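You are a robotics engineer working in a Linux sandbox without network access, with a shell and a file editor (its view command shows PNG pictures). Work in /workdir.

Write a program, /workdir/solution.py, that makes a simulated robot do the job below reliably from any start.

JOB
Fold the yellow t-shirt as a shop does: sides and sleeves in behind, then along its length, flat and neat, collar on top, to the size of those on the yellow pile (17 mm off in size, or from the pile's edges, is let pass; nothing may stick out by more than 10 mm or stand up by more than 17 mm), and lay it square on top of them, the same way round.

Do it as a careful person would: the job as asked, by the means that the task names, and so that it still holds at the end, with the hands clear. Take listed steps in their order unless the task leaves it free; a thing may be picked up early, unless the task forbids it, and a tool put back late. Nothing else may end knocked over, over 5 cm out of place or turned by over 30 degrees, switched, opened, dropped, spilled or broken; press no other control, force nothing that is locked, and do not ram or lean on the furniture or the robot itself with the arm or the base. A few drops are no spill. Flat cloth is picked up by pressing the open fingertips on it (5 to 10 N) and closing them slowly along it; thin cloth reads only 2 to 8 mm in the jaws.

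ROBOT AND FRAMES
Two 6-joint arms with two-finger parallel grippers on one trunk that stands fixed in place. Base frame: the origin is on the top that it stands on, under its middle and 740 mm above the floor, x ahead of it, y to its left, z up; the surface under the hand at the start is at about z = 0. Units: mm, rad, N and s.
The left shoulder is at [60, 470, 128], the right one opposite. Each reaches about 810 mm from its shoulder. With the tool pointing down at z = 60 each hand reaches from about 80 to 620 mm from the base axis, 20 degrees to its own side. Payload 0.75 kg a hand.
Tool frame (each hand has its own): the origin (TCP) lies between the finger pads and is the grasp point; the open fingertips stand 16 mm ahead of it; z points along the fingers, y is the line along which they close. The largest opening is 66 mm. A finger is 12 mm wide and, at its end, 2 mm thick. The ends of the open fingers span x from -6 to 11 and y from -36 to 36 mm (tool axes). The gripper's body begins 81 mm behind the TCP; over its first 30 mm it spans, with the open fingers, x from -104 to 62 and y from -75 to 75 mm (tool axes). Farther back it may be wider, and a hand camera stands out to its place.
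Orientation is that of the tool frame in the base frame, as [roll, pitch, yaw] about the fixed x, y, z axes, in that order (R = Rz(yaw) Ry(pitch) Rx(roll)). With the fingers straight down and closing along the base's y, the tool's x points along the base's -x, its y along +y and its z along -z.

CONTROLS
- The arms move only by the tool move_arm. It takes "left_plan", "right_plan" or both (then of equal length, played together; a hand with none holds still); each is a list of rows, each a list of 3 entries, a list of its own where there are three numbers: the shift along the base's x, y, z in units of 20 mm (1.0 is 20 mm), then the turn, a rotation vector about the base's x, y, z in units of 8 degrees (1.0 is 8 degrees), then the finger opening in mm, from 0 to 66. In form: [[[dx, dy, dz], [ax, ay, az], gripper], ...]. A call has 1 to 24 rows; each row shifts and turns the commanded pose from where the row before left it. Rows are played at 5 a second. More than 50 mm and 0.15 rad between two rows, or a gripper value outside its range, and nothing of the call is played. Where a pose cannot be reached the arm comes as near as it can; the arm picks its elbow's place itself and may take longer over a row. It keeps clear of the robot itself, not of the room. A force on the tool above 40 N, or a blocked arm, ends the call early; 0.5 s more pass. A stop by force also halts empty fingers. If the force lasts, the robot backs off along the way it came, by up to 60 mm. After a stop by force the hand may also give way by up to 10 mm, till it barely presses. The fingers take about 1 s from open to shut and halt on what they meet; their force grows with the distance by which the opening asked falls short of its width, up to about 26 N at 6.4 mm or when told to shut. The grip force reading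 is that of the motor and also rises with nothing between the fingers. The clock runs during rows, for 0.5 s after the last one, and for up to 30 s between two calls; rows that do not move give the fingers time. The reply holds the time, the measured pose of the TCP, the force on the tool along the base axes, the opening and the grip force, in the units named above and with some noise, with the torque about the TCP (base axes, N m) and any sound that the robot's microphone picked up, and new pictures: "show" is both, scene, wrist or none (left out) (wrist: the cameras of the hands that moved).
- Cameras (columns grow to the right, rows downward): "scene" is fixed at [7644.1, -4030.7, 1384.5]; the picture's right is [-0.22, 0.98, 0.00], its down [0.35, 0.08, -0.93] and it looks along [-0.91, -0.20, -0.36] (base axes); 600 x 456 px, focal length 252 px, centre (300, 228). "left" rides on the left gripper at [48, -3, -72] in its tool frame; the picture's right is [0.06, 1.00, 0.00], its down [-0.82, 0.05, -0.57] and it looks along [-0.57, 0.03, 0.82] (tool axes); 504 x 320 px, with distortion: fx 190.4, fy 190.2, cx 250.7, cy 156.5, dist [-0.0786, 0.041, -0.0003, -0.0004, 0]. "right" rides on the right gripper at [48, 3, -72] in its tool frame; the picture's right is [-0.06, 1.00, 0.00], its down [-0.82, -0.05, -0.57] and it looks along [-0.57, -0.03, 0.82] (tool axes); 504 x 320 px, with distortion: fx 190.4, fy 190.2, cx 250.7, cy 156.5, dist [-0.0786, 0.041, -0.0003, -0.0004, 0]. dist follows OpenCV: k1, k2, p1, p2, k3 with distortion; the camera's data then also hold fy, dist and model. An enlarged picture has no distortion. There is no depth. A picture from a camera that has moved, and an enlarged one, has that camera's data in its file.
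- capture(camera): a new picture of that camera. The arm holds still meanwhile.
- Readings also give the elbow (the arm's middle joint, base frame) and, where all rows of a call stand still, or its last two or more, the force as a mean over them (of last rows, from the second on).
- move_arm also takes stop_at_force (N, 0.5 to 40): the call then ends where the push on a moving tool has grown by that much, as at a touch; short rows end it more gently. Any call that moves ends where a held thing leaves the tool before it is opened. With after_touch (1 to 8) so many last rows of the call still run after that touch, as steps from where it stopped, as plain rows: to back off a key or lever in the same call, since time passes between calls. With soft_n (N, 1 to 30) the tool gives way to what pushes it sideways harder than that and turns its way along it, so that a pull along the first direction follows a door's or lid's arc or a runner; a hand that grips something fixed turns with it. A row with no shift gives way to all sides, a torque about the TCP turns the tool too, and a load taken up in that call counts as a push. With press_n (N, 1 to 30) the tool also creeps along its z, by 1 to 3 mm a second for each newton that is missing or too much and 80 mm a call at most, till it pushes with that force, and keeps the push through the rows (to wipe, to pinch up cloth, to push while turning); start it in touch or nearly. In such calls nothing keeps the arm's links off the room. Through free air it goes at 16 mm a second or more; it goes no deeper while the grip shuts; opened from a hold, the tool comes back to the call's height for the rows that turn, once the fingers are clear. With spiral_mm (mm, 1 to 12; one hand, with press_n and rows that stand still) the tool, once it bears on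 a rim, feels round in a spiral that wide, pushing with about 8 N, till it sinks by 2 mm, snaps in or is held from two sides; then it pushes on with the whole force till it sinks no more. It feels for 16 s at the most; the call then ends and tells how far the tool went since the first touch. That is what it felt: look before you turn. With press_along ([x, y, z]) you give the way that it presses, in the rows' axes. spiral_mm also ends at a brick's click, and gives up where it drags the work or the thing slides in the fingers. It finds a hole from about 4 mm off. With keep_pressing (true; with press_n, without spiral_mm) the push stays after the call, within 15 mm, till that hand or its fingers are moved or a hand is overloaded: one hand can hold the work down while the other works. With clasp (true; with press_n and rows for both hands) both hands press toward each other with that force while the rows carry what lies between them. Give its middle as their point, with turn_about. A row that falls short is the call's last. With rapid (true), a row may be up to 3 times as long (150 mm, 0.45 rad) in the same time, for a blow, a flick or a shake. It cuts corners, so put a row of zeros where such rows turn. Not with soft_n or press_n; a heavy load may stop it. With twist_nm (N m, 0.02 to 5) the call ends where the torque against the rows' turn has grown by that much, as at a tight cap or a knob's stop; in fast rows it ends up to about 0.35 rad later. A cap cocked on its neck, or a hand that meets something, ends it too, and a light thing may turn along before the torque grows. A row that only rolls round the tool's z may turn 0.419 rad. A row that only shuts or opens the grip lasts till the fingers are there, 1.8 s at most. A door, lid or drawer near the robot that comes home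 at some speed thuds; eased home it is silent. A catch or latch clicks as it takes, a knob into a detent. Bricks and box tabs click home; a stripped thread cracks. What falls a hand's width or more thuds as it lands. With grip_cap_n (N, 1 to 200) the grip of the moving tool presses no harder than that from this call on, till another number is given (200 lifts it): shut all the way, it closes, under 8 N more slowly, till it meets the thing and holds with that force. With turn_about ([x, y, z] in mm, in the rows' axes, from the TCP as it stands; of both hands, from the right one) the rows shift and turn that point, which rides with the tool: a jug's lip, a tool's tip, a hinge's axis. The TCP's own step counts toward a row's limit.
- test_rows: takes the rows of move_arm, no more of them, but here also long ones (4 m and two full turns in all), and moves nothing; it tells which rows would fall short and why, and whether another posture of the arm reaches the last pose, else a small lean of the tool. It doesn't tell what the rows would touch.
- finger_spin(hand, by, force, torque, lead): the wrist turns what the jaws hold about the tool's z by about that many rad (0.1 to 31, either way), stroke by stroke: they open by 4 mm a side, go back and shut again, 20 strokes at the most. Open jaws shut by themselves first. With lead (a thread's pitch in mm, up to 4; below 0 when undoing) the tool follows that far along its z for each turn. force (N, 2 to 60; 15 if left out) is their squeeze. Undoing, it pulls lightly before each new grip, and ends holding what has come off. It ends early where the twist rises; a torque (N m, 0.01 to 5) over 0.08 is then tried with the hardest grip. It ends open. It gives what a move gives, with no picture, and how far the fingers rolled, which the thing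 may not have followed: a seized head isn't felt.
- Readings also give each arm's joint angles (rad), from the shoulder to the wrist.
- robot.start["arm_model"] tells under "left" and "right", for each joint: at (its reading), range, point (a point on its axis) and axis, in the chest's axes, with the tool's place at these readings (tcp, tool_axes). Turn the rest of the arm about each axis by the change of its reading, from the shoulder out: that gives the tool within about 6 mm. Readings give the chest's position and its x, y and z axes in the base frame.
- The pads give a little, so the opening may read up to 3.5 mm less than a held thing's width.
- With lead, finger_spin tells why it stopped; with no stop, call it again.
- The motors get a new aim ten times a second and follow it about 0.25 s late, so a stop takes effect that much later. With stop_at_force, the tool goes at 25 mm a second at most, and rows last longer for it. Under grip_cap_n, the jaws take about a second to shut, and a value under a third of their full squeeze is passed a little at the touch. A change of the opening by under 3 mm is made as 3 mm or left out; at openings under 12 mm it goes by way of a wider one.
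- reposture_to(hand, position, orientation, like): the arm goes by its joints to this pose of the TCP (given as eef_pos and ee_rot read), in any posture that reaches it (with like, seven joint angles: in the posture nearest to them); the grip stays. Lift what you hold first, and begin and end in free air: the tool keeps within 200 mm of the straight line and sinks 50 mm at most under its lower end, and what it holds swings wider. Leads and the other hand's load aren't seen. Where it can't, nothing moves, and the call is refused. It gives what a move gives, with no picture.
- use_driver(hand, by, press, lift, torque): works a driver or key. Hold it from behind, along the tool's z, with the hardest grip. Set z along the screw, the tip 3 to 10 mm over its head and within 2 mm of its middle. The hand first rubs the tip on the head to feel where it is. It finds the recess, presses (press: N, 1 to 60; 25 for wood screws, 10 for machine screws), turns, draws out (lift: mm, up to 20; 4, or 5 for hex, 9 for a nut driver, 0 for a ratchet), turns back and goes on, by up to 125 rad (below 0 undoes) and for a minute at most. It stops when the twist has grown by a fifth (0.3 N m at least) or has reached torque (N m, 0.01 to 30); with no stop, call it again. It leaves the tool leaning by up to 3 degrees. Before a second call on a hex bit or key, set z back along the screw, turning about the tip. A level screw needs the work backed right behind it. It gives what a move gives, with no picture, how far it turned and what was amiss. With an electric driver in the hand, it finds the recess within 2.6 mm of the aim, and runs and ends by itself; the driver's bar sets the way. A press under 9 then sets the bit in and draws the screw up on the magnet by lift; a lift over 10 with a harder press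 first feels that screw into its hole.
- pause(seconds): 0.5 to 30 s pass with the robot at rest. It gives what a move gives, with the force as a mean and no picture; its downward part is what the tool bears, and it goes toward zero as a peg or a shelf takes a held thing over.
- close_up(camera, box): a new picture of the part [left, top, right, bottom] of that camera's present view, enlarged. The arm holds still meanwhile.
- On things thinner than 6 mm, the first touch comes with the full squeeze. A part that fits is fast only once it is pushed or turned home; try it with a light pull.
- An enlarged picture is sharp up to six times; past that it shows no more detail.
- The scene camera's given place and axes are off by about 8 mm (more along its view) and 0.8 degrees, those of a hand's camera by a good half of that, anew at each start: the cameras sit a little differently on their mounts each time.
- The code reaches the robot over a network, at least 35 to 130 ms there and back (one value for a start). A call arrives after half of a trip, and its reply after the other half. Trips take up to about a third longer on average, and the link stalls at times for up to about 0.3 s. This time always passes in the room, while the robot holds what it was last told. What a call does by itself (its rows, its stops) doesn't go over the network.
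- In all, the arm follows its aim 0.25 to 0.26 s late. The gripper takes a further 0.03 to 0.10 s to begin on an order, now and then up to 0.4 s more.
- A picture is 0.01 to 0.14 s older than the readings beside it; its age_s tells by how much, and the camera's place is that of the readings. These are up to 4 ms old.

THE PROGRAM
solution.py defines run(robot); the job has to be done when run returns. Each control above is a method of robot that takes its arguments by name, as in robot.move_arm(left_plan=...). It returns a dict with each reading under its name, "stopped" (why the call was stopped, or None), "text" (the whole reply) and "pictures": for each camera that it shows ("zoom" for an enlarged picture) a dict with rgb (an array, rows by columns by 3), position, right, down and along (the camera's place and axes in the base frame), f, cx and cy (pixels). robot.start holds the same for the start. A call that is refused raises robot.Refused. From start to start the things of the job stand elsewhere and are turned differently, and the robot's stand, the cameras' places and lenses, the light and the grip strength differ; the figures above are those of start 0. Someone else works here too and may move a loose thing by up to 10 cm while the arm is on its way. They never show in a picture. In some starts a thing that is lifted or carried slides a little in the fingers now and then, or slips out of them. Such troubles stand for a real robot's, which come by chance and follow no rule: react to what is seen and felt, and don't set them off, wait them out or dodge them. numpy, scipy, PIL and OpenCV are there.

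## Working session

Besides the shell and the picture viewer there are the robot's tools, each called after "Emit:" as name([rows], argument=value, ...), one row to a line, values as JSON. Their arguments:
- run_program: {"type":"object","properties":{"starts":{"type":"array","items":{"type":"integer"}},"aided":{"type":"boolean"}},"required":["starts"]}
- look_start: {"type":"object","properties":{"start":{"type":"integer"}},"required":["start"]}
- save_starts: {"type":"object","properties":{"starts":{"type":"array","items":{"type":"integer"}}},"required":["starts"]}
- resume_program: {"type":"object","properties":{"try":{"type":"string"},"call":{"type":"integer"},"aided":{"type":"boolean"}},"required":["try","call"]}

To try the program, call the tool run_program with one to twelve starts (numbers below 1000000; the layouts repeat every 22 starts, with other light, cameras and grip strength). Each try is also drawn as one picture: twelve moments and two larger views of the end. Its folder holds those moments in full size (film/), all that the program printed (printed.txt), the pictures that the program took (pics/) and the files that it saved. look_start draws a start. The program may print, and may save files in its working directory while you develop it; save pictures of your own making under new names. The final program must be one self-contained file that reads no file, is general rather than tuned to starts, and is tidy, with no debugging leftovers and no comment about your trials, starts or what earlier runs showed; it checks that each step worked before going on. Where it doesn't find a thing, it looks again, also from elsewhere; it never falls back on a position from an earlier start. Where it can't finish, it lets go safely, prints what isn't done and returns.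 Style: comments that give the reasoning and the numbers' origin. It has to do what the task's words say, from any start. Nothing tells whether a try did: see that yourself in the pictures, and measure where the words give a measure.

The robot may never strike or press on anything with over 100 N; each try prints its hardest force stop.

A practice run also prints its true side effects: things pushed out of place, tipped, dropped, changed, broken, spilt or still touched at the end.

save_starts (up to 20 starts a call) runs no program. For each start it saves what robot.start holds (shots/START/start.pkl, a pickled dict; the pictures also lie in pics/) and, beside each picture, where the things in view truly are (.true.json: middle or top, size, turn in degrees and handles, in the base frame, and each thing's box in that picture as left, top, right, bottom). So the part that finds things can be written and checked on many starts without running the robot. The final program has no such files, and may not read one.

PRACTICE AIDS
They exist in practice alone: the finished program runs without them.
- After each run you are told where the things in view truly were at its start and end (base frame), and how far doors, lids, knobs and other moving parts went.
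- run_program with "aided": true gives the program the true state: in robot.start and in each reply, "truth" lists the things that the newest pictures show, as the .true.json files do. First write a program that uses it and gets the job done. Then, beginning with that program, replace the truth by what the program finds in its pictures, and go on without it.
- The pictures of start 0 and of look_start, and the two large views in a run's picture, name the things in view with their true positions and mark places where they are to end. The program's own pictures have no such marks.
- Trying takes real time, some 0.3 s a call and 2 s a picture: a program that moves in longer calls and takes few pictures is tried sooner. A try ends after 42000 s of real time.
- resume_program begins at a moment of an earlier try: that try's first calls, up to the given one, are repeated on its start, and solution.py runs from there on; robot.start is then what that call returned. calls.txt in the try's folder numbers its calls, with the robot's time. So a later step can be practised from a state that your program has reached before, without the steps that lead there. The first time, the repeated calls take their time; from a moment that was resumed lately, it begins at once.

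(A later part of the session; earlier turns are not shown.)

```bash
cd /workdir/dev; sed -n 318,375p p1_core.py; cat p2_see.py p3_shape.py
```

```text
        """Whether a swing to these joint angles keeps off the pole, the other arm and what lies on the table."""
        starts = starts or {h: self.joints(h) for h in HANDS}
        ends = {**starts, **goals}
        # The way may be as tight as its ends are, but no tighter.
        floor = {h: min(forward(h, starts[h])[0][2], forward(h, ends[h])[0][2], 190) - 12 for h in goals}
        pole = {h: min(pole_gap(h, starts[h]), pole_gap(h, ends[h]), 30) - 4 for h in goals}
        apart = max(min(arm_gap(starts), arm_gap(ends), 70) - 4, 0)
        for t in np.linspace(0, 1, 16)[1:]:
            joints = {h: starts[h] + t * (ends[h] - starts[h]) for h in HANDS}
            if arm_gap(joints) < apart or any(pole_gap(h, joints[h]) < pole[h] or self.intrusion(h, joints[h]) > 25
                                              or forward(h, joints[h])[0][2] < floor[h] for h in goals):
                return False
        return True

    def intrusion(self, hand, q, headroom=0.):
        """How deep the gripper's body, the wrist or the forearm would dip into what stands about.

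        If headroom is asked for, the fingertips count too.
        """
        p, r, elbow, wrist = forward(hand, q)
        points = np.vstack([p + SHELL @ r.T, wrist - 50 * UP, (wrist + elbow) / 2 - 50 * UP]
                           + ([p + TIP * r[:, 2]] if headroom else []))
        return max(0., (self.skyline(points) + headroom - points[:, 2]).max())

    def swing(self, goals, rest=0, **options):
        """Goes to true joint angles along a straight line in joint space, in rapid rows of even length."""
        curves = {h: np.linspace(self.joints(h), q, 24) for h, q in goals.items()}
        spans = []
        for hand, curve in curves.items():
            poses = [forward(hand, q)[:2] for q in curve]
            spans.append([max(np.linalg.norm(b[0] - a[0]) / 100, angle_between(a[1], b[1]) / 0.33)
                          for a, b in zip(poses, poses[1:])])
        done = np.r_[0, np.cumsum(np.max(spans, axis=0) + 1e-9)]
        marks = np.r_[np.linspace(0, done[-1], math.ceil(done[-1]) + 1)[1:], [done[-1]] * rest]
        return self.play({h: np.stack([np.interp(marks, done, joint) for joint in c.T], 1)
                          for h, c in curves.items()}, **options)

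    def travel(self, goals, **options):
        """A swing, if need be by way of other postures; drawn in, an arm can turn freely about its waist."""
        here = {h: self.joints(h) for h in HANDS}
        free = [h for h in HANDS if h in goals or self.grip[h] > 0]     # a hand that holds cloth stays put
        drawn = {h: np.r_[here[h][0], DRAWN_IN] for h in free}
        turned = {h: np.r_[goals.get(h, here[h])[0], DRAWN_IN] for h in free}
        dice = np.random.default_rng(0)

        def detour(start):
            return {h: np.clip((start[h] + goals.get(h, drawn[h]) + drawn[h]) / 3 + dice.normal(0, 0.3, 6), Q_MIN, Q_MAX)
                    for h in free}

        routes = itertools.chain(
            [[goals]], [[{h: goals[h]}, goals] for h in goals], [[{h: drawn[h]}, goals] for h in free],
            [[drawn, goals], [drawn, turned, goals]], ([detour(here), goals] for _ in range(150)))
        for route in routes:
            stands = list(itertools.accumulate(route, lambda a, b: {**a, **b}, initial=here))
            if all(self.clear(leg, stand) for leg, stand in zip(route, stands)):
                for leg in route[:-1]:
                    self.swing(leg)
                return self.swing(goals, **options)


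# ---------------------------------------------------------------------------
# Seeing the table.  Hand pictures are laid onto a level plane, which gives a
# plan view in millimetres.
# ---------------------------------------------------------------------------
class Plan:
    """A grid over part of the table: rows run along x, columns along y."""

    def __init__(self, centre, half, cell):
        self.cell = cell
        self.origin = np.asarray(centre[:2], float) - half
        self.shape = tuple((2 * np.broadcast_to(half, 2) / cell).astype(int) + 1)
        self.xy = self.origin + cell * np.stack(np.mgrid[:self.shape[0], :self.shape[1]], -1)

    def read(self, image, points):
        """An image's values at points given in millimetres."""
        index = (np.asarray(points)[..., :2] - self.origin) / self.cell
        return ndimage.map_coordinates(image, np.moveaxis(index, -1, 0), order=1, mode="nearest")

    def depth(self, mask):
        """The distance from a mask's edge in millimetres, positive inside."""
        inner, outer = (cv2.distanceTransform(m.astype(np.uint8), cv2.DIST_L2, 5) for m in (mask, ~mask))
        return np.clip(np.where(mask, inner - .5, .5 - outer), -1e4, 1e4) * self.cell

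    def opened(self, mask, radius):
        """The mask without its parts that are too narrow for a disc."""
        return self.depth(self.depth(mask) > radius) > -radius

    def closed(self, mask, radius):
        return ~self.opened(~mask, radius)

    def lay(self, view, z, hidden=()):
        """A view's colours on the plane at height z, and how well each cell is seen."""
        points = np.dstack([self.xy, np.broadcast_to(z, self.shape)])
        pixels = view.project(points)
        colour = cv2.remap(view.rgb, pixels, None, cv2.INTER_CUBIC).astype(np.float32) * view.gain
        ray = view.camera()[0] - points
        far = np.linalg.norm(ray, axis=2)
        sharp = np.minimum(view.k[0, 0] / far * self.cell, 1)
        return colour, cv2.remap(view.usable(hidden), pixels, None, cv2.INTER_LINEAR) * (ray[..., 2] / far) ** 2 * sharp

    def mosaic(self, views, z, hidden=()):
        total, weight = np.zeros(self.shape + (3,)), np.zeros(self.shape)
        for view in views:
            colour, w = self.lay(view, z, hidden)
            w = w.astype(float) ** 8      # nearly a choice of the best view, but without seams
            total += colour * w[..., None]
            weight += w
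        return (total / np.maximum(weight, 1e-30)[..., None]).astype(np.float32), weight > 1e-14

    def carve(self, views, z):
        """The cells at height z that are cloth in every view that shows them, and how surely each is printed on."""
        points = np.dstack([self.xy, np.broadcast_to(z, self.shape)])
        solid, ink, count = np.ones(self.shape, bool), np.zeros(self.shape), np.zeros(self.shape)
        for view in views:
            pixels, ray = view.project(points), view.camera()[0] - points
            seen = cv2.remap(view.usable(), pixels, None, cv2.INTER_LINEAR) > 0.3
            seen &= ray[..., 2] > 0.7 * np.linalg.norm(ray, axis=2)
            layers = cv2.remap(cloth_in(view), pixels, None, cv2.INTER_LINEAR)
            solid &= ~seen | (layers[..., 0] > 0.5)
            ink += seen * layers[..., 1]
            count += seen
        solid = ndimage.binary_fill_holes(solid & (count > 0))
        return solid, solid * ink / np.maximum(count, 1)


def balance(views):
    """Sets each camera's gains so that the table top, the lightest wide grey in sight, reads 200 in each colour."""
    spots = np.stack(np.mgrid[-420:421:12, -420:421:12, 0:1], -1).reshape(-1, 3)
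    for hand in HANDS:
        own, colours = [view for view in views if view.hand == hand], []
        for view in own:
            pixels = view.project(spots)[None]
            seen = cv2.remap(view.usable(), pixels, None, cv2.INTER_NEAREST) > 0.9
            colours.append(cv2.remap(view.rgb, pixels, None, cv2.INTER_LINEAR)[seen])
        colours = np.vstack(colours).astype(float)
        colours = colours[colours.min(1) > 0.68 * colours.max(1)]
        bright = colours.sum(1)
        own[0].gain[:] = 200 / np.median(colours[bright > 0.85 * np.percentile(bright, 92)], axis=0)


def tint(colour):
    """How far a colour lacks blue (0 for grey), and its hue from 0 for red to 1 for pure yellow."""
    r, g, b = np.moveaxis(colour, -1, 0)
    return 1 - 2 * b / np.maximum(r + g, 1), (g - b) / np.maximum(r - b, 1)


def yellow(colour):
    """Shirt cloth has a strength of 0.45 to 0.7 at a hue of 0.75; bare wood about 0.35 at a hue of 0.6."""
    strength, hue = tint(colour)
    return (strength > 0.31 + 2.2 * np.maximum(0.74 - hue, 0)) & (hue < 1.05) & (colour[..., 0] > 25)


def lettered(colour):
    """The dull violet of the print's lettering."""
    r, g, b = np.moveaxis(colour, -1, 0)
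    return (b > 1.04 * g) & (r > 1.02 * g) & (b > 0.85 * r) & (g > 40) & (g < 175)


def cloth_in(view):
    """Two layers over a picture: 1 where it shows shirt cloth, and 1 where that cloth is printed on."""
    if view.layers is None:
        colour = cv2.GaussianBlur(view.rgb * view.gain, (0, 0), 0.7)
        plain, disc = yellow(colour), np.ones((3, 3), bool)
        plain = ndimage.binary_propagation(ndimage.binary_opening(plain, disc), mask=plain)
        cloth = ndimage.binary_fill_holes(ndimage.binary_closing(np.pad(plain, 1, "edge"), disc))[1:-1, 1:-1]
        view.layers = np.dstack([cloth, cloth & ~plain & (colour.max(2) > 60)]).astype(np.float32)
    return view.layers


class Lookouts:
    """Safe poses from which the hand cameras look down on the table."""

    def __init__(self, arms):
        self.arms, self.poses = arms, {}
        for hand, sign in zip(HANDS, (1, -1)):
            found = []
            for height, out, swing, (yaw, lean) in itertools.product(
                    (260, 330, 410, 490), range(130, 620, 60), range(-165, 20, 12),
                    # With the hand turned round, the camera gets farthest out and still looks straight down.
                    [*itertools.product((-70, -35, 0, 35, 70), (-12, 0, 14)), (-140, -22), (140, -22)]):
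                eye = at(SHOULDER[hand][:2] + out * towards(sign * rad(swing)), height)
                r = tool(sign * rad(swing + yaw), rad(lean) * towards(sign * rad(swing + yaw)))
                p = eye - r @ CAMERA
                if sign * p[1] > 20 and (height > 300 or out > 450) and reachable(hand, p, r):
                    q = inverse(hand, p, r)
                    if pole_gap(hand, q) > 40:
                        found.append((q, eye, r))
            self.poses[hand] = [np.array(x) for x in zip(*found)]

    def quality(self, hand, spots):
        """How well each pose shows each spot: best from straight above and near."""
        _, eye, r = self.poses[hand]
        ray = (spots[None] - eye[:, None]).astype(np.float32)
        v = ray @ r.astype(np.float32)
        # Clear of the fingers and inside the picture: from 2 degrees short of the fingers' direction
        # to 23 beyond it, and 42 degrees to each side.
        inside = (-v[..., 0] > -0.035 * v[..., 2]) & (-v[..., 0] < 0.42 * v[..., 2]) & (np.abs(v[..., 1]) < 0.9 * v[..., 2])
        far = np.linalg.norm(ray, axis=2)
        return inside * (0.3 + 0.7 * (ray[..., 2] / far) ** 4) * np.minimum(480 / far, 1)

    def scan(self, spots, z=0., hands=HANDS, enough=0.8, rounds=4, zoom=2):
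        """Pictures that together show all the spots, chosen one after another for what they add."""
        arms = self.arms
        spots = np.c_[np.asarray(spots)[:, :2], np.full(len(spots), z)]
        qualities = {h: np.minimum(self.quality(h, spots), enough) for h in hands}
        have, views = np.zeros(len(spots)), []
        for _ in range(rounds):
            goals = {}
            for hand in sorted(hands, key=lambda h: -np.maximum(qualities[h] - have, 0).mean(1).max()):
                joints = self.poses[hand][0]
                gain = np.maximum(qualities[hand] - have, 0).mean(1)
                worth = gain / (1 + 0.08 * np.abs(joints - arms.joints(hand)).max(1))
                safe = (k for k in np.argsort(-worth)[:400] if gain[k] > 0.006 and arms.intrusion(hand, joints[k], 40) == 0)
                for k in itertools.islice(safe, 40):
                    if arms.clear({**goals, hand: joints[k]}):
                        goals[hand] = joints[k]
                        have = np.maximum(have, qualities[hand][k])
                        break
            if not goals:
                break
            arms.swing(goals, rest=1, grips=dict.fromkeys(goals, OPEN))
            for hand in goals:
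                views += shoot(arms, hand, zoom)
        return views


def shoot(arms, hand, zoom=2):
    """A picture, and enlarged ones of those parts of its free half that show cloth."""
    view = arms.view(hand)
    views = [view]
    cloth = yellow(view.rgb * view.gain) & view.free()
    cloth[170:] = False
    cloth = cv2.morphologyEx(cloth.astype(np.uint8), cv2.MORPH_OPEN, np.ones((3, 3), np.uint8)) > 0
    height, width = np.array(cloth.shape) // max(zoom, 1)
    while zoom > 1 and cloth.sum() > 150 and len(views) < 7:
        rows, columns = np.nonzero(cloth)
        left = int(np.clip(columns.min() - 12, 0, cloth.shape[1] - width))
        top = int(np.clip(rows[columns < left + width].min() - 12, 0, cloth.shape[0] - height))
        views.append(arms.view(hand, (left, top, left + width, top + height)))
        cloth[top:top + height - 12, left:left + width - (12 if left + width < cloth.shape[1] else 0)] = False
    return views


# ---------------------------------------------------------------------------
# The shirt's outline.  In the shirt's own frame u runs from the collar's two
# tips towards the hem and v across, from the middle line.
# ---------------------------------------------------------------------------
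LENGTH, WIDTH = 430., 300.      # of the spread shirt's body, measured in plan views
# Half of the yoke's outline as (u, v): the back of the neck, the collar's tip and the sloping shoulder.
HALF_YOKE = np.array([(12.5, 0), (12.3, 8), (11.6, 16), (10.3, 24), (8.3, 32), (5.6, 40), (2.8, 47), (1.5, 52),
                      (5, 57), (9, 63), (13, 71), (17, 79), (21, 87), (26, 97), (31, 108)])
YOKE = np.vstack([HALF_YOKE, HALF_YOKE[1:] * [1, -1]])
# The hem, seen from its own middle, and the two sides as far as a hand's length up from it.
HEM = np.array([(0, v) for v in range(-135, 136, 18)] + [(u, sign * WIDTH / 2) for u in range(12, 160, 21) for sign in (1, -1)])
HALF_SHIRT = np.array([(2, 52), (25, 100), (48, 150), (95, 222), (170, 185), (255, 150), (345, 150), (LENGTH, 150)])
STATIONS = np.arange(35., LENGTH - 10, 10)    # the u at which the sides are measured


class Frame:
    """A place and a heading on the table."""

    def __init__(self, origin, angle):
        self.origin, self.angle = np.asarray(origin, float), float(angle)
        self.axes = np.array([towards(angle), towards(angle + math.pi / 2)])

    def world(self, uv):
        return self.origin + np.asarray(uv, float) @ self.axes

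    def local(self, xy):
        return (np.asarray(xy)[..., :2] - self.origin) @ self.axes.T

    def area(self, u, v, count=(11, 9)):
        """A grid of points over the rectangle with these ranges."""
        return self.world(list(itertools.product(np.linspace(*u, count[0]), np.linspace(*v, count[1]))))

    def shirt_spots(self, half=160., sleeves=True):
        """Points over a shirt that lies in this frame."""
        return np.vstack([self.area((-10, 440), (-half, half))] + [self.area((40, 190), (-225, 225), (8, 2))] * sleeves)


def fit(misses, start):
    """The figures, all in about millimetres, that make the misses least; a few wide ones count for little."""
    steps = np.eye(len(start)) / 2
    return optimize.least_squares(misses, start, lambda x: np.array([misses(x + e) - misses(x - e) for e in steps]).T,
                                  loss="cauchy", f_scale=1.5, max_nfev=20).x


class Shape:
    """A patch of cloth in a plan view."""

    def __init__(self, plan, colour, mask):
        self.plan, self.colour, self.mask = plan, colour, mask
        self.depth = cv2.GaussianBlur(plan.depth(mask), (0, 0), 0.8)
        self.points = plan.xy[mask]
        self.area = len(self.points) * plan.cell ** 2
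        outline = max(cv2.findContours(mask.astype(np.uint8), cv2.RETR_EXTERNAL, cv2.CHAIN_APPROX_NONE)[0], key=len)
        self.outline = plan.origin + plan.cell * outline[:, 0, ::-1]
        self.centre = self.points.mean(0)

    def inside(self, points):
        return self.plan.read(self.depth, points)

    def inward(self, point, radius=30):
        """The direction in which the cloth lies, seen from a point of its edge."""
        return unit(self.points[np.linalg.norm(self.points - point, axis=1) < radius].mean(0) - point)

    def printed(self):
        """The points that show the print."""
        return self.plan.xy[self.plan.opened((self.depth > 3) & ~yellow(self.colour) & (self.colour.max(2) > 70), 2.5)]

    def match(self, end, most=8.):
        """The frame that puts one of the shirt's ends on this outline, and the mean miss, each counted up to `most`."""
        trunk = np.mgrid[45:151:35, -60:61:40].reshape(2, -1).T      # cloth has to follow the end

        def misses(pose):
            frame = Frame(pose[:2], pose[2] / 100)
            return np.r_[self.inside(frame.world(end)), np.minimum(self.inside(frame.world(trunk)), 0) / 2]

        def cost(pose):
            return np.minimum(np.abs(misses(pose)), most).sum() / len(end)

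        # Any point of the outline may be the end's middle; the chord across it gives the heading.
        points = self.outline[::2]
        reach = int(22 / self.plan.cell)
        chords = np.roll(points, reach, 0) - np.roll(points, -reach, 0)
        angles = np.arctan2(chords[:, 0], -chords[:, 1])
        ahead = np.c_[np.cos(angles), np.sin(angles)]
        flip = self.inside(points + 25 * ahead) < self.inside(points - 25 * ahead)
        angles, ahead[flip] = angles + math.pi * flip, -ahead[flip]
        starts = sorted(np.c_[points - end[0, 0] * ahead, 100 * angles], key=cost)[:6]
        best = min((fit(misses, start) for start in starts), key=cost)
        return Frame(best[:2], wrap(best[2] / 100)), cost(best)


def cloth_patches(plan, views, z, hidden=()):
    """The patches of shirt cloth in a plan view at height z, the largest first."""
    colour, seen = plan.mosaic(views, z, hidden)
    colour = cv2.GaussianBlur(colour, (0, 0), 0.6)
    mask = plan.opened(yellow(colour) & seen, 3)
    # The print is not yellow: add its strokes, and fill what is enclosed.
    lettering = (plan.depth(mask) > -9) & seen & lettered(colour)
    mask = ndimage.binary_fill_holes(plan.closed(mask | lettering, 3))
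    labels, count = ndimage.label(mask)
    sizes = np.bincount(labels.ravel(), minlength=count + 1)[1:] * plan.cell ** 2
    return [Shape(plan, colour, labels == k + 1) for k in np.argsort(-sizes) if sizes[k] > 8000]


def reaches(shape, frame, stations=STATIONS):
    """How far the cloth reaches out from the middle line at each station, for v > 0 and for v < 0."""
    u, v = frame.local(shape.outline).T
    near = np.abs(u - stations[:, None]) < 6
    return np.array([np.where(near, sign * v, 0).max(1) for sign in (1, -1)])


def ends(shape, frame, v, width=6):
    """The u at which the cloth begins and ends, at v from the middle line."""
    local = frame.local(shape.points)
    u = local[np.abs(local[:, 1] - v) < width, 0]
    return np.percentile(u, [0.5, 99.5])


def sides_of(frame):
    """The sign of v on each hand's side of the shirt."""
    left = 1 if frame.axes[1][1] > 0 else -1
    return {"left": left, "right": -left}
```

```bash
cd /workdir/dev; cat p4_table.py
```

```text
# ---------------------------------------------------------------------------
# The table and the pile.
# ---------------------------------------------------------------------------
PACKET = np.array([229., 189.])     # length and width of a shirt on the pile, with its rounded edges
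LAYER = 20.7                        # its thickness


class Pile(Frame):
    """The middle of the pile's top shirt, sought near a point; the heading points to its collar."""

    def __init__(self, views, near, within, top):
        self.top = top
        rough, window = Plan(near, within + 150, 4.), Plan((0, 0), 180, 4.)
        solid, ink = (layer.astype(np.float32) for layer in rough.carve(views, top - 8))
        best = -math.inf
        for angle in np.radians(np.arange(0, 360, 6)):
            # A rectangle of cloth with none round it, and with the whole print on it, towards the fold.
            u, v = np.moveaxis(Frame((0, 0), angle).local(window.xy), -1, 0)
            beyond = np.maximum(np.abs(u) - PACKET[0] / 2, np.abs(v) - PACKET[1] / 2)
            face, ring = beyond < -10, (beyond > 5) & (beyond < 30)
            chest = face & (u > -85) & (u < 25)
            score = (cv2.filter2D(solid, -1, face / face.sum() - 0.6 * ring / ring.sum())
                     + cv2.filter2D(ink, -1, (2. * chest - face) / chest.sum()))
            score[np.linalg.norm(rough.xy - near, axis=2) > within] = -1
            if score.max() > best:
                best, pose = score.max(), np.r_[rough.xy[np.unravel_index(score.argmax(), score.shape)], 100 * angle]

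        fine = Plan(pose[:2], 175, 1.5)
        solid, ink = fine.carve(views, top - 8)
        depth = cv2.GaussianBlur(fine.depth(solid), (0, 0), 0.8)
        steps = np.linspace(-.8, .8, 9)
        sides = np.array([(s, side) for s in steps for side in (-1, 1)] + [(-1, s) for s in steps])
        collar = YOKE[np.abs(YOKE[:, 1]) < 75]

        def misses(guess):
            half = guess[3:] / 2
            outline = Frame(guess[:2], guess[2] / 100).world(np.vstack([sides * half, (half[0], 0) - collar]))
            return np.r_[fine.read(depth, outline), (guess[3:] - PACKET + 10) / 3]

        found = fit(misses, np.r_[pose, PACKET - 10])
        super().__init__(found[:2], wrap(found[2] / 100))
        self.sure = best > 1.05 and np.minimum(np.abs(misses(found)), 8).mean() < 3.5
        NOTE("pile", found[:2], round(math.degrees(self.angle), 1), found[3:], "score", round(best, 2), "miss", np.minimum(np.abs(misses(found)), 8).mean().round(1), top)  # DEV

    def beyond(self, points):
        """How far points lie outside the pile."""
        return np.linalg.norm(np.maximum(np.abs(self.local(points)) - PACKET / 2, 0), axis=-1)

    def spots(self, margin=0., count=(7, 7)):
        half = PACKET / 2 + margin
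        return self.area((-half[0], half[0]), (-half[1], half[1]), count)

    def block(self):
        """Points round a box that holds the pile, whose shirts lie a few millimetres askew."""
        return np.array([at(point, z) for point in self.spots(9, (4, 4)) for z in (0, self.top + 3)])

    def measure_top(self, views):
        """The height of a whole number of shirts at which the views agree best on where the print is."""
        plan = Plan(self.origin, 130, 2.)

        def agreement(z):
            inks = [plan.carve([view], z - 6)[1] for view in views]    # the chest lies a little under the collar
            return sum((a * b).sum() / math.sqrt((a * a).sum() * (b * b).sum() + 1) for a, b in itertools.combinations(inks, 2))

        NOTE("tops", [round(agreement(z), 2) for z in LAYER * np.arange(1, 7)])  # DEV
        return max(LAYER * np.arange(1, 7), key=lambda z: (agreement(z) + 0.01) * (1 - 0.003 * abs(z - self.top)))


class Table:
    """What the robot knows of its table: the bare top, the things on it and the pile."""

    def __init__(self, arms, views):
        self.arms, self.lookouts, self.plan = arms, Lookouts(arms), Plan((0, 0), 850, 5.)
        arms.skyline = lambda points: np.clip(2 * (np.abs(points[:, 0]) - 420), 70, 280)    # till more is known
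        self.near = Frame((0, 0), 0).area((-120, 340), (-330, 330))
        overhead = self.lookouts.scan(self.near, enough=0.6, zoom=1)
        views = views + overhead
        balance(views)
        self.pile = Pile(overhead, (60, 0), 420, 3 * LAYER)
        self.find_pile(measure=True)
        for _ in range(3):
            frontier = self.chart(views)
            if len(frontier) < 600:
                break
            views += self.lookouts.scan(frontier[::len(frontier) // 150], enough=0.45, rounds=2, zoom=1)
        KEEP("chart", views)  # DEV
        arms.skyline, arms.side = self.skyline, np.sign(self.plan.xy[self.margin > 0][:, 0].mean())

    def chart(self, views):
        """Finds the table's outline and the things on it.  Returns the unseen places where it may go on."""
        plan = self.plan
        colour, seen = plan.mosaic(views, 0, [self.pile.block()])
        radius = np.linalg.norm(plan.xy, axis=2)
        grey = plan.opened(seen & (np.ptp(colour, axis=2) < 0.2 * colour.max(2)) & (colour.min(2) > 140), 9)
        labels = ndimage.label(grey)[0]
        sizes = np.bincount(labels[radius < 420], minlength=2)
        bare = grey & np.isin(labels, np.flatnonzero(sizes > 0.15 * sizes[1:].max()))
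        if plan.depth(bare).max() < 80:
            raise Trouble("the table is not to be seen")
        hull = cv2.convexHull(np.argwhere(plan.opened(bare & (np.abs(plan.xy[..., 1]) < 560), 45))[:, ::-1].astype(np.int32))
        self.margin = plan.depth(cv2.fillConvexPoly(np.zeros(plan.shape, np.uint8), hull, 1) > 0)
        # What else lies on the table stays there, but for the shirts: they are the only large yellow things.
        labels = ndimage.label(plan.closed(yellow(colour) & seen & (self.margin > 0), 12))[0]
        cloth = (labels > 0) & (np.bincount(labels.ravel()) * plan.cell ** 2 > 15000)[labels]
        loose = plan.xy[cloth & (self.pile.beyond(plan.xy) > 20)]
        self.heap = Frame(np.median(loose, axis=0), 0).area((-115, 115), (-115, 115)) if len(loose) else self.near
        cloth |= self.pile.beyond(plan.xy) < 20
        self.things = plan.depth(plan.opened(seen & ~bare & (self.margin > 10) & (plan.depth(cloth) < -35), 18))
        self.dev = colour  # DEV
        return plan.xy[~seen & (plan.depth(bare) > -120) & (radius > 250) & (radius < 650)
                       & (self.pile.beyond(plan.xy) > 60)]

    def skyline(self, points):
        """Heights to keep above.  Things on the table are low; off it, the first hand's breadth is seen to be clear."""
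        off = np.clip(1.5 * (-self.plan.read(self.margin, points) - 70), 6, 280)
        low = np.where(self.plan.read(self.things, points) > -10, 80, (self.pile.beyond(points) < 12) * (self.pile.top + 8))
        foot = 170 * (np.linalg.norm(np.abs(points[:, :2] - (SHOULDER["left"][0], 0)) - (0, SHOULDER["left"][1]), axis=1) < 58)
        return np.max([off * (np.linalg.norm(points[:, :2], axis=1) > 450), low, foot], axis=0).clip(6)

    def look(self, spots, z, **options):
        arms = self.arms
        if min(arms.tip(h)[2] for h in HANDS) < 260 and arm_gap({h: arms.joints(h) for h in HANDS}) < 120:
            stand_back(arms, *HANDS)
        return self.lookouts.scan(spots, z, **options)

    def overlook(self):
        """Pictures from one place right over the pile, between which the hand tilts to take in all of it.

        Seen from there, the top shirt's edges hide those of the shirts under it, and by as much on each side.
        """
        arms, middle, hand = self.arms, self.pile.origin, nearer(self.pile.origin)
        stand_back(arms, other(hand))
        options = []
        for height, yaw in itertools.product((340, 380, 430), np.radians(np.arange(0, 360, 15))):
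            turns = [tool(yaw, rad(lean) * towards(yaw)) for lean in (6, -10, -26)]
            joints = np.array([inverse(hand, at(middle, height) - r @ CAMERA, r) for r in turns])
            options.append((height / 20 + np.abs(joints[0] - arms.joints(hand)).max(), joints))
        views = []
        for q in easiest(options, lambda poses: sum(100 * overrun(q) + max(0., 25 - pole_gap(hand, q)) for q in poses))[0]:
            arms.travel({hand: np.clip(q, Q_MIN, Q_MAX)}, rest=1, grips={hand: OPEN})
            views.append(arms.view(hand))
        return views

    def sidelong(self):
        """Pictures of the pile from high above and from a step to either side, which together show its height."""
        arms, hand = self.arms, nearer(self.pile.origin)
        stand_back(arms, other(hand))
        views = self.look(self.pile.spots(20), self.pile.top, hands=[hand], rounds=1, enough=1)
        p, r = forward(hand, arms.joints(hand))[:2]
        for place in (p + 70 * r[:, 1], p - 70 * r[:, 1]):
            q = inverse(hand, place, r)
            if not overrun(q) and pole_gap(hand, q) > 25 and arms.clear({hand: q}):
                arms.swing({hand: q}, rest=1)
                views += shoot(arms, hand)
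        return views

    def find_pile(self, measure=False):
        """Looks at the pile from straight above, and again, then all round, if it isn't where it was."""
        for attempt in range(5):
            last, views = self.pile, self.sidelong() if measure else self.overlook()
            MORE("piles", views)  # DEV
            top = last.measure_top([view for view in views if view.dist.any()]) if measure else last.top
            self.pile = Pile(views, last.origin, 130, top)
            if self.pile.sure and np.linalg.norm(self.pile.origin - last.origin) < 35:
                return
            if not self.pile.sure and attempt:
                self.pile = Pile(self.look(self.near, top, enough=0.7, zoom=1), last.origin, 420 if measure else 150, top)
        raise Trouble("the yellow pile is not to be found")

    def find_shirt(self, spots, z):
        """The shirt as it lies now.  Where it reaches beyond the spots, or isn't among them, the look is widened."""
        views, everywhere = [], self.plan.xy[::12, ::12][self.margin[::12, ::12] > 0]
        for _ in range(5):
            views += self.look(spots, z, rounds=3)
            plan = Plan((spots.max(0) + spots.min(0)) / 2, np.ptp(spots, axis=0) / 2 + 130, 1.5)
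            patches = cloth_patches(plan, views, z, [self.pile.block()])
            if patches and patches[0].area > 12000:      # half of what the tightest heap covers
                shirt = patches[0]
                SEEN(self.arms, views, shirt, z)  # DEV
                if np.linalg.norm(shirt.outline[::10, None] - spots, axis=2).min(1).max() < 75:
                    return shirt
                spots = shirt.points[::len(shirt.points) // 150]
            elif spots is everywhere:
                break
            else:
                spots = everywhere
        raise Trouble("the shirt is not to be found on the table")

    def work_place(self):
        """The frame in which the shirt is best spread: clear of all else, and within both hands' reach."""
        def excess(values, scale):
            return (np.maximum(values, 0) / scale).max(-1) ** 3

        half = np.vstack([np.linspace(a, b, 3) for a, b in zip(HALF_SHIRT, HALF_SHIRT[1:])] + [(120, 60), (300, 60)])
        origins = np.stack(np.mgrid[-400:401:10, -300:301:10], -1).reshape(-1, 1, 2)
        options = []
        for turn in np.radians(np.arange(-72, 73, 4)):
            frame = Frame((0, 0), self.pile.angle + turn)
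            # The cloth itself, the nearest places for the hands, and where the hanging sleeves come down.
            cloth, pinched, cuffs = (origins + frame.world(np.vstack([points, np.multiply(points, [1, -1])]))
                                     for points in (half, [(15, 76), (85, 215)], [(-10, 185)]))
            cost = (turn / rad(60)) ** 2 + excess(70 - self.pile.beyond(cloth), 17)
            cost += excess(50 + self.plan.read(self.things, cloth), 17)
            cost += excess(25 - self.plan.read(self.margin, cloth), 32) + excess(105 - np.linalg.norm(cuffs, axis=-1), 22)
            cost += excess(160 - np.linalg.norm(pinched, axis=-1), 20) + excess(125 - np.linalg.norm(cloth, axis=-1), 20)
            cost += 1e3 * (frame.local(origins)[:, 0, 0] < 85 - 0.7 * np.abs(frame.local(origins)[:, 0, 1]))  # ahead of the pole
            # An upright hand reaches 585 mm from its shoulder, and each 10 degrees of lean add 35 mm.
            for hand, sign in sides_of(frame).items():
                tasks = origins + frame.world(np.multiply([(40, 76), (415, 135), (425, 70)], [1, sign]))
                cost += excess(np.linalg.norm(tasks - SHOULDER[hand][:2], axis=-1) - (535, 580, 600), 48)
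                cost += excess(230 - np.linalg.norm(cloth - SHOULDER[hand][:2], axis=-1), 30)
            options.append((cost.min(), Frame(origins[cost.argmin(), 0], wrap(frame.angle))))
        NOTE("work place", *[(round(c, 1), f.origin, round(math.degrees(f.angle))) for c, f in [min(options, key=lambda option: option[0])]])  # DEV
        return min(options, key=lambda option: option[0])[1]
```

```bash
cd /workdir/dev; cat p5_hands.py
```

```text
# ---------------------------------------------------------------------------
# Handling cloth: choosing how to hold the hand, pinching and letting go.
# ---------------------------------------------------------------------------
HOPELESS = 14.     # a strain from which on a spot is taken to be out of reach
HELD = 13.         # pinched cloth sits about this far behind the fingertips


def strain(arms, hand, spot, forced=1., beside=None):
    """How awkward a spot is for a hand.

    `forced` weighs each rad by which the reach turns the tool; `beside` is the other arm's posture.
    """
    q = posture(hand, spot)
    p, r = forward(hand, q)[:2]
    crowding = 0. if beside is None else max(0., 30 - arm_gap({hand: q, other(hand): beside}))
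    return (np.linalg.norm(p + TIP * r[:, 2] - spot[:3]) + 100 * overrun(q)
            + 0.6 * max(0., 18 - pole_gap(hand, q, arms.side)) + 0.5 * arms.intrusion(hand, q) + 0.4 * crowding
            + forced * angle_between(r, tool(spot[3], spot[4:])))


def wedging(hand, spot, way):
    """How hard a fingertip is driven into the table for each newton that pushes it along that way.

    From about 0.8 on, friction holds it fast like a stick that is pushed ahead.
    """
    push = np.linalg.solve(give(hand, posture(hand, spot)), at(way, 0))
    return -push[2] / np.linalg.norm(push[:2])


def easiest(options, trouble):
    """Of (cost, thing) pairs, the thing whose cost plus trouble is least, and that sum."""
    best, least = None, math.inf
    for cost, thing in sorted(options, key=lambda option: option[0]):
        if cost >= least:
            break
        cost += trouble(thing)
        if cost < least:
            best, least = thing, cost
    return best, least


def landing(arms, hand, xy, z, across, slack=rad(45), lean=(0., 0.), dip=0., beside=None, twist=0.):
    """The easiest spot, and its strain, at which both fingertips meet the table, closing about along `across`.

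    The tool leans only about its closing line, so that the tips stay level, but for `dip`, by which the
    finger that closes in the direction of `across` stands lower than the other.  The wrist is left room
    to turn the tool by `twist` afterwards.
    """
    options = []
    for turn, side, pitch in itertools.product(np.linspace(-slack, slack, 7), (-1, 1),
                                               np.radians([-30, -20, -10, 0, 10, 20, 28, 35, 41, 46])):
        yaw = across + turn + side * math.pi / 2
        spot = make_spot(xy, z, yaw, pitch * towards(yaw) + dip * towards(across + turn))
        options.append(((turn / rad(25)) ** 2 + np.sum((pitch * towards(yaw) - lean) ** 2) / rad(28) ** 2, spot))

    def trouble(spot):
        way = towards(spot[3] + math.pi / 2)
        stuck = 30 * max(0., wedging(hand, spot, way * np.sign(way @ towards(across))) - 0.6) if dip else 0
        q = posture(hand, spot)
        roll = max(q[5], q[5] - twist, key=abs)
        wound = 0.2 * (roll ** 2 + (q[3] + roll) ** 2) + 2 * max(0., abs(roll) - 1.8)
        return strain(arms, hand, spot, 50, beside) + stuck + wound

    return easiest(options, trouble)


def aloft(arms, hand, xy, z, yaw, lean=(0., 0.), beside=None, depth=0.):
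    """The easiest spot near the wished yaw and lean for a hand that already holds cloth, and its strain.

    What comes to be at xy is the point that lies `depth` behind the fingertips; a matrix gives each direction its own.
    """
    extras = [np.zeros(2)] + [rad(size) * towards(rad(way)) for size in (8, 18, 30, 45, 60) for way in range(0, 360, 30)]
    options = [((turn / rad(15)) ** 2 + extra @ extra / rad(30) ** 2, make_spot(xy, z, yaw + turn, lean + extra))
               for turn in np.radians([0, -15, 15, -35, 35]) for extra in extras]

    def tips(spot):
        return shifted(spot, np.dot(depth, forward(hand, posture(hand, spot))[1][:2, 2])) if np.any(depth) else spot

    best, cost = easiest(options, lambda spot: strain(arms, hand, tips(spot), 0, beside))
    return tips(best), cost


def inward_leans(points):
    """Two grippers are too bulky to stand upright less than 260 mm apart: the lean that each then needs."""
    line = (points["left"] - points["right"])[:2]
    lean = rad(26) * min(1.1, max(0., (260 - np.linalg.norm(line)) / 120)) * unit(line)
    return {"left": -lean, "right": lean}


def farther_first(points):
    """The hands, the one that has the longer reach first."""
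    return sorted(HANDS, key=lambda h: -np.linalg.norm(points[h][:2] - SHOULDER[h][:2]))


def both_aloft(arms, points, z, yaws, leans=None, depth=0.):
    """Spots for two hands that hold cloth and keep clear of each other, and the greater of their strains."""
    spots, worst, beside, leans = {}, 0., None, leans or inward_leans(points)
    for hand in farther_first(points):
        spots[hand], cost = aloft(arms, hand, points[hand], z, yaws[hand], leans[hand], beside, depth)
        worst, beside = max(worst, cost), posture(hand, spots[hand])
    return spots, worst


def edge_offset(view, point, inward, height):
    """How far inwards from a point a picture shows the cloth's edge; 0 if that is hidden."""
    steps = np.arange(-32., 42)
    xy = point + steps[:, None, None] * inward + np.arange(-4, 5, 2)[:, None] * [-inward[1], inward[0]]
    pixels = view.project(np.dstack([xy, np.full(xy.shape[:2], height)]))
    seen = cv2.remap(view.usable(), pixels, None, cv2.INTER_LINEAR).min(1) > 0.1
    cloth = yellow(cv2.remap(view.rgb, pixels, None, cv2.INTER_LINEAR) * view.gain).mean(1) > 0.5
    # From outside inwards: three steps of bare table, then, after a blurred one or two, four of cloth.
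    edges = [k for k in range(5, len(steps) - 4)
             if seen[k - 5:k + 4].all() and cloth[k:k + 4].all() and not cloth[k - 5:k - 2].any()]
    NOTE("  edge", view.hand, steps[edges[0]] if edges else None, int(seen.sum()))  # DEV
    return steps[edges[0]] - 0.5 if edges else 0.


class Grip:
    """A pinch at the cloth's edge.

    The inner finger presses on the cloth, a bite's length inside the edge, and stays there.  The outer one
    comes down on the bare table, a little lower, and sweeps the edge up against it, with all its layers.
    """

    def __init__(self, arms, hand, edge, inward, bite, thick=3.5, scoop=rad(6), slack=rad(45), beside=None, inset=None,
                 level=0.):
        self.edge, self.inward, self.bite, self.thick, self.scoop = edge, inward, bite, thick, scoop
        self.inset = inset      # near a corner: the way from the cloth's side to the grip
        self.opening = min(OPEN, bite + 16)
        self.dip = min(math.asin(thick / self.opening), scoop)
        self.spot, self.cost = landing(arms, hand, edge + bite * inward, level, heading(inward), slack, (0, 0), self.dip, beside)
        # A leaning finger meets the table with one corner of its end, so that is what has to be aimed.
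        flank = forward(hand, posture(hand, self.spot))[1][:, 0]
        self.spot = shifted(self.spot, flank * np.clip(30 * flank[2], -8, 4))
        closing = towards(self.spot[3] + math.pi / 2)
        self.way = closing * np.sign(closing @ inward)

    def stage(self, opening):
        """The spot for an opening.  As the fingers close, the tool tilts so that the outer one stays on the table."""
        dip = min(math.asin(self.thick / max(opening, self.thick)), self.scoop)
        return make_spot(self.spot[:2] - self.way * max(opening / 2 - 1.5, 0) * math.cos(dip), *self.spot[2:4],
                         self.spot[4:] + (dip - self.dip) * self.way)

    def start(self):
        return self.stage(self.opening)

    def correct(self, view, height):
        """Shifts the grip to where a close picture shows the cloth's side and edge, whose middle is about that high."""
        shift = np.zeros(2)
        if self.inset is not None:
            side, across = self.edge + 0.8 * self.bite * self.inward - self.inset, unit(self.inset)
            ray = view.camera()[0] - at(side, height)
            # A side is blunt, so from aslant either its top or its foot seems to stand out.
            shift = across * (edge_offset(view, side, across, height) + 0.6 * height * abs(ray[:2] @ across) / ray[2])
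        self.spot = shifted(self.spot, shift + self.inward * edge_offset(view, self.edge + shift, self.inward, height))


def stand_off(arms, spots):
    """Brings the open hands to 100 mm from their spots: back along the fingers, if there is room for that."""
    places, beside = {}, None
    for hand, spot in spots.items():
        back = -100 * forward(hand, posture(hand, spot))[1][:, 2]
        places[hand] = easiest([(0, shifted(spot, back, max(back[2], 85))), (2, shifted(spot, z=100))],
                               lambda place: strain(arms, hand, place, beside=beside))[0]
        beside = posture(hand, places[hand])
    arms.travel({h: posture(h, s) for h, s in places.items()}, grips=dict.fromkeys(spots, OPEN), rest=1, learn=0.5)
    arms.spot.update(places)


def corner_drop(hand, q, opening=0.):
    """How far the fingertips' lowest corner lies under their middle: their ends span -6 to 11 mm along the tool's x."""
    x, y = forward(hand, q)[1][2, :2]
    return max(6 * x, -11 * x) + abs(y) * opening / 2


def pressing(hand, spot, force, opening=0., beyond=1.5):
    """The command that presses the lowest corner of the fingertips straight down at a spot.

    The joints are springs, so it lies below the spot and off to one side, and `beyond` that by some
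    millimetres for what isn't known of the height.
    """
    q = posture(hand, spot)
    yielding = give(hand, q)[2]
    way = -yielding * (force + beyond / yielding[2])
    return shifted(spot, way, way[2] + corner_drop(hand, q, opening))


def pinch(arms, spots, opening, stages=None, height=35., force=8.):
    """Presses the fingertips on the cloth and shuts them slowly; `stages` give each hand's spot for an opening.

    A halt over the spot takes out what the joints' friction has left of error.
    """
    Move(arms, spots).to({h: shifted(s, z=height) for h, s in spots.items()}, 20, opening, 5).play(learn=1)
    PEEK(arms, spots, "hover")  # DEV
    near = {h: pressing(h, s, 0, arms.grip[h], -2) for h, s in spots.items()}
    pressed = {h: pressing(h, s, force, arms.grip[h]) for h, s in spots.items()}
    move = Move(arms, spots).to(near, step=14).to(pressed).to()
    for before, gap in ((opening, 20), (20, 0)):
        move.to({h: pressing(h, stages[h](gap) if stages else s, force, gap) for h, s in spots.items()},
                grip=gap, rows=math.ceil((before - gap) / 7.5))
    if not move.play():
        # Cloth that buckles between the fingers can pass for a lost hold, which ends the call.
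        Move(arms, spots).to(grip=0).play()
    NOTE("pinched", {h: (arms.tip(h).round(1).tolist(), arms.width(h), round(arms.floor[h], 1)) for h in spots})  # DEV
    for hand, spot in spots.items():
        # Each pinch also tells where the table is.
        felt = arms.tip(hand)[2] - corner_drop(hand, arms.joints(hand)) - spot[2]
        arms.floor[hand] = float(np.clip(arms.floor[hand] + 0.6 * np.clip(felt, -6, 4), -8, 10))


def take(arms, grips, edge_height, height=35.):
    """Has each hand look at its edge from close by, and pinch it.  Returns the hands that hold cloth."""
    stand_off(arms, {h: g.start() for h, g in grips.items()})
    for hand, grip in grips.items():
        view = arms.view(hand)
        MORE("spy", [len(_LOG), view, grip.spot.copy(), grip.inward, grip.bite, edge_height])  # DEV
        grip.correct(view, edge_height)
    pinch(arms, {h: g.start() for h, g in grips.items()}, max(g.opening for g in grips.values()),
          {h: g.stage for h, g in grips.items()}, height)
    for hand, grip in grips.items():
        NOTE("  slid", hand, arms.tip(hand)[:2] - grip.spot[:2])  # DEV
        grip.spot[:2] = arms.tip(hand)[:2]
    return [h for h in grips if holding(arms, [h])]


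def holding(arms, hands):
    """Empty fingers read 0; even one layer of cloth keeps them 0.6 mm apart."""
    return all(arms.width(h) > 0.4 for h in hands)


def let_go(arms, hands, opening=30., strokes=None):
    """Opens and rises.

    A stroke is a sideways shift, which lays the pinched bit over: first the finger on that side moves
    away while the other one stays, then the other one follows it, rising.
    """
    PEEK(arms, hands, "held")  # DEV
    opened, stroked = {}, {}
    for hand in hands:
        stroke = (strokes or {}).get(hand, np.zeros(2))
        closing = forward(hand, arms.joints(hand))[1][:, 1] * opening / 2
        rise = max(0., 10 - arms.spot[hand][2])      # a hand that still presses would scrape along
        opened[hand] = shifted(arms.spot[hand], closing * np.sign(closing[:2] @ stroke), abs(closing[2]) + rise)
        stroked[hand] = shifted(opened[hand], stroke, 0.4 * np.linalg.norm(stroke))

    def eased(spots, rise=0.):
        return {h: aloft(arms, h, s, s[2] + rise, s[3], s[4:],
                         posture(other(h), spots[other(h)] + [0, 0, rise, 0, 0, 0]) if len(spots) > 1 else None)[0]
                for h, s in spots.items()}

    move = Move(arms, hands).to(eased(opened), grip=opening, rows=3).to().to(eased(stroked), step=14)
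    if not move.to(eased(stroked, 100)).play():
        Move(arms, hands).to(grip=opening).to({h: shifted(arms.spot[h], z=100) for h in hands}).play()


def stand_back(arms, *hands):
    goals = {h: np.r_[arms.joints(h)[0], DRAWN_IN] for h in hands if not np.allclose(arms.joints(h)[1:], DRAWN_IN)}
    if goals:
        arms.travel(goals, grips=dict.fromkeys(goals, OPEN))


def set_down(arms):
    """Lowers whatever the hands hold onto what lies under them, and lets it go."""
    spots = {h: arms.spot[h] for h in HANDS if arms.grip[h] == 0}
    if spots:
        Move(arms, spots).to({h: make_spot(s, arms.skyline(s[None, :3])[0] + 8, s[3], s[4:]) for h, s in spots.items()}).play()
        let_go(arms, spots, 38)
```

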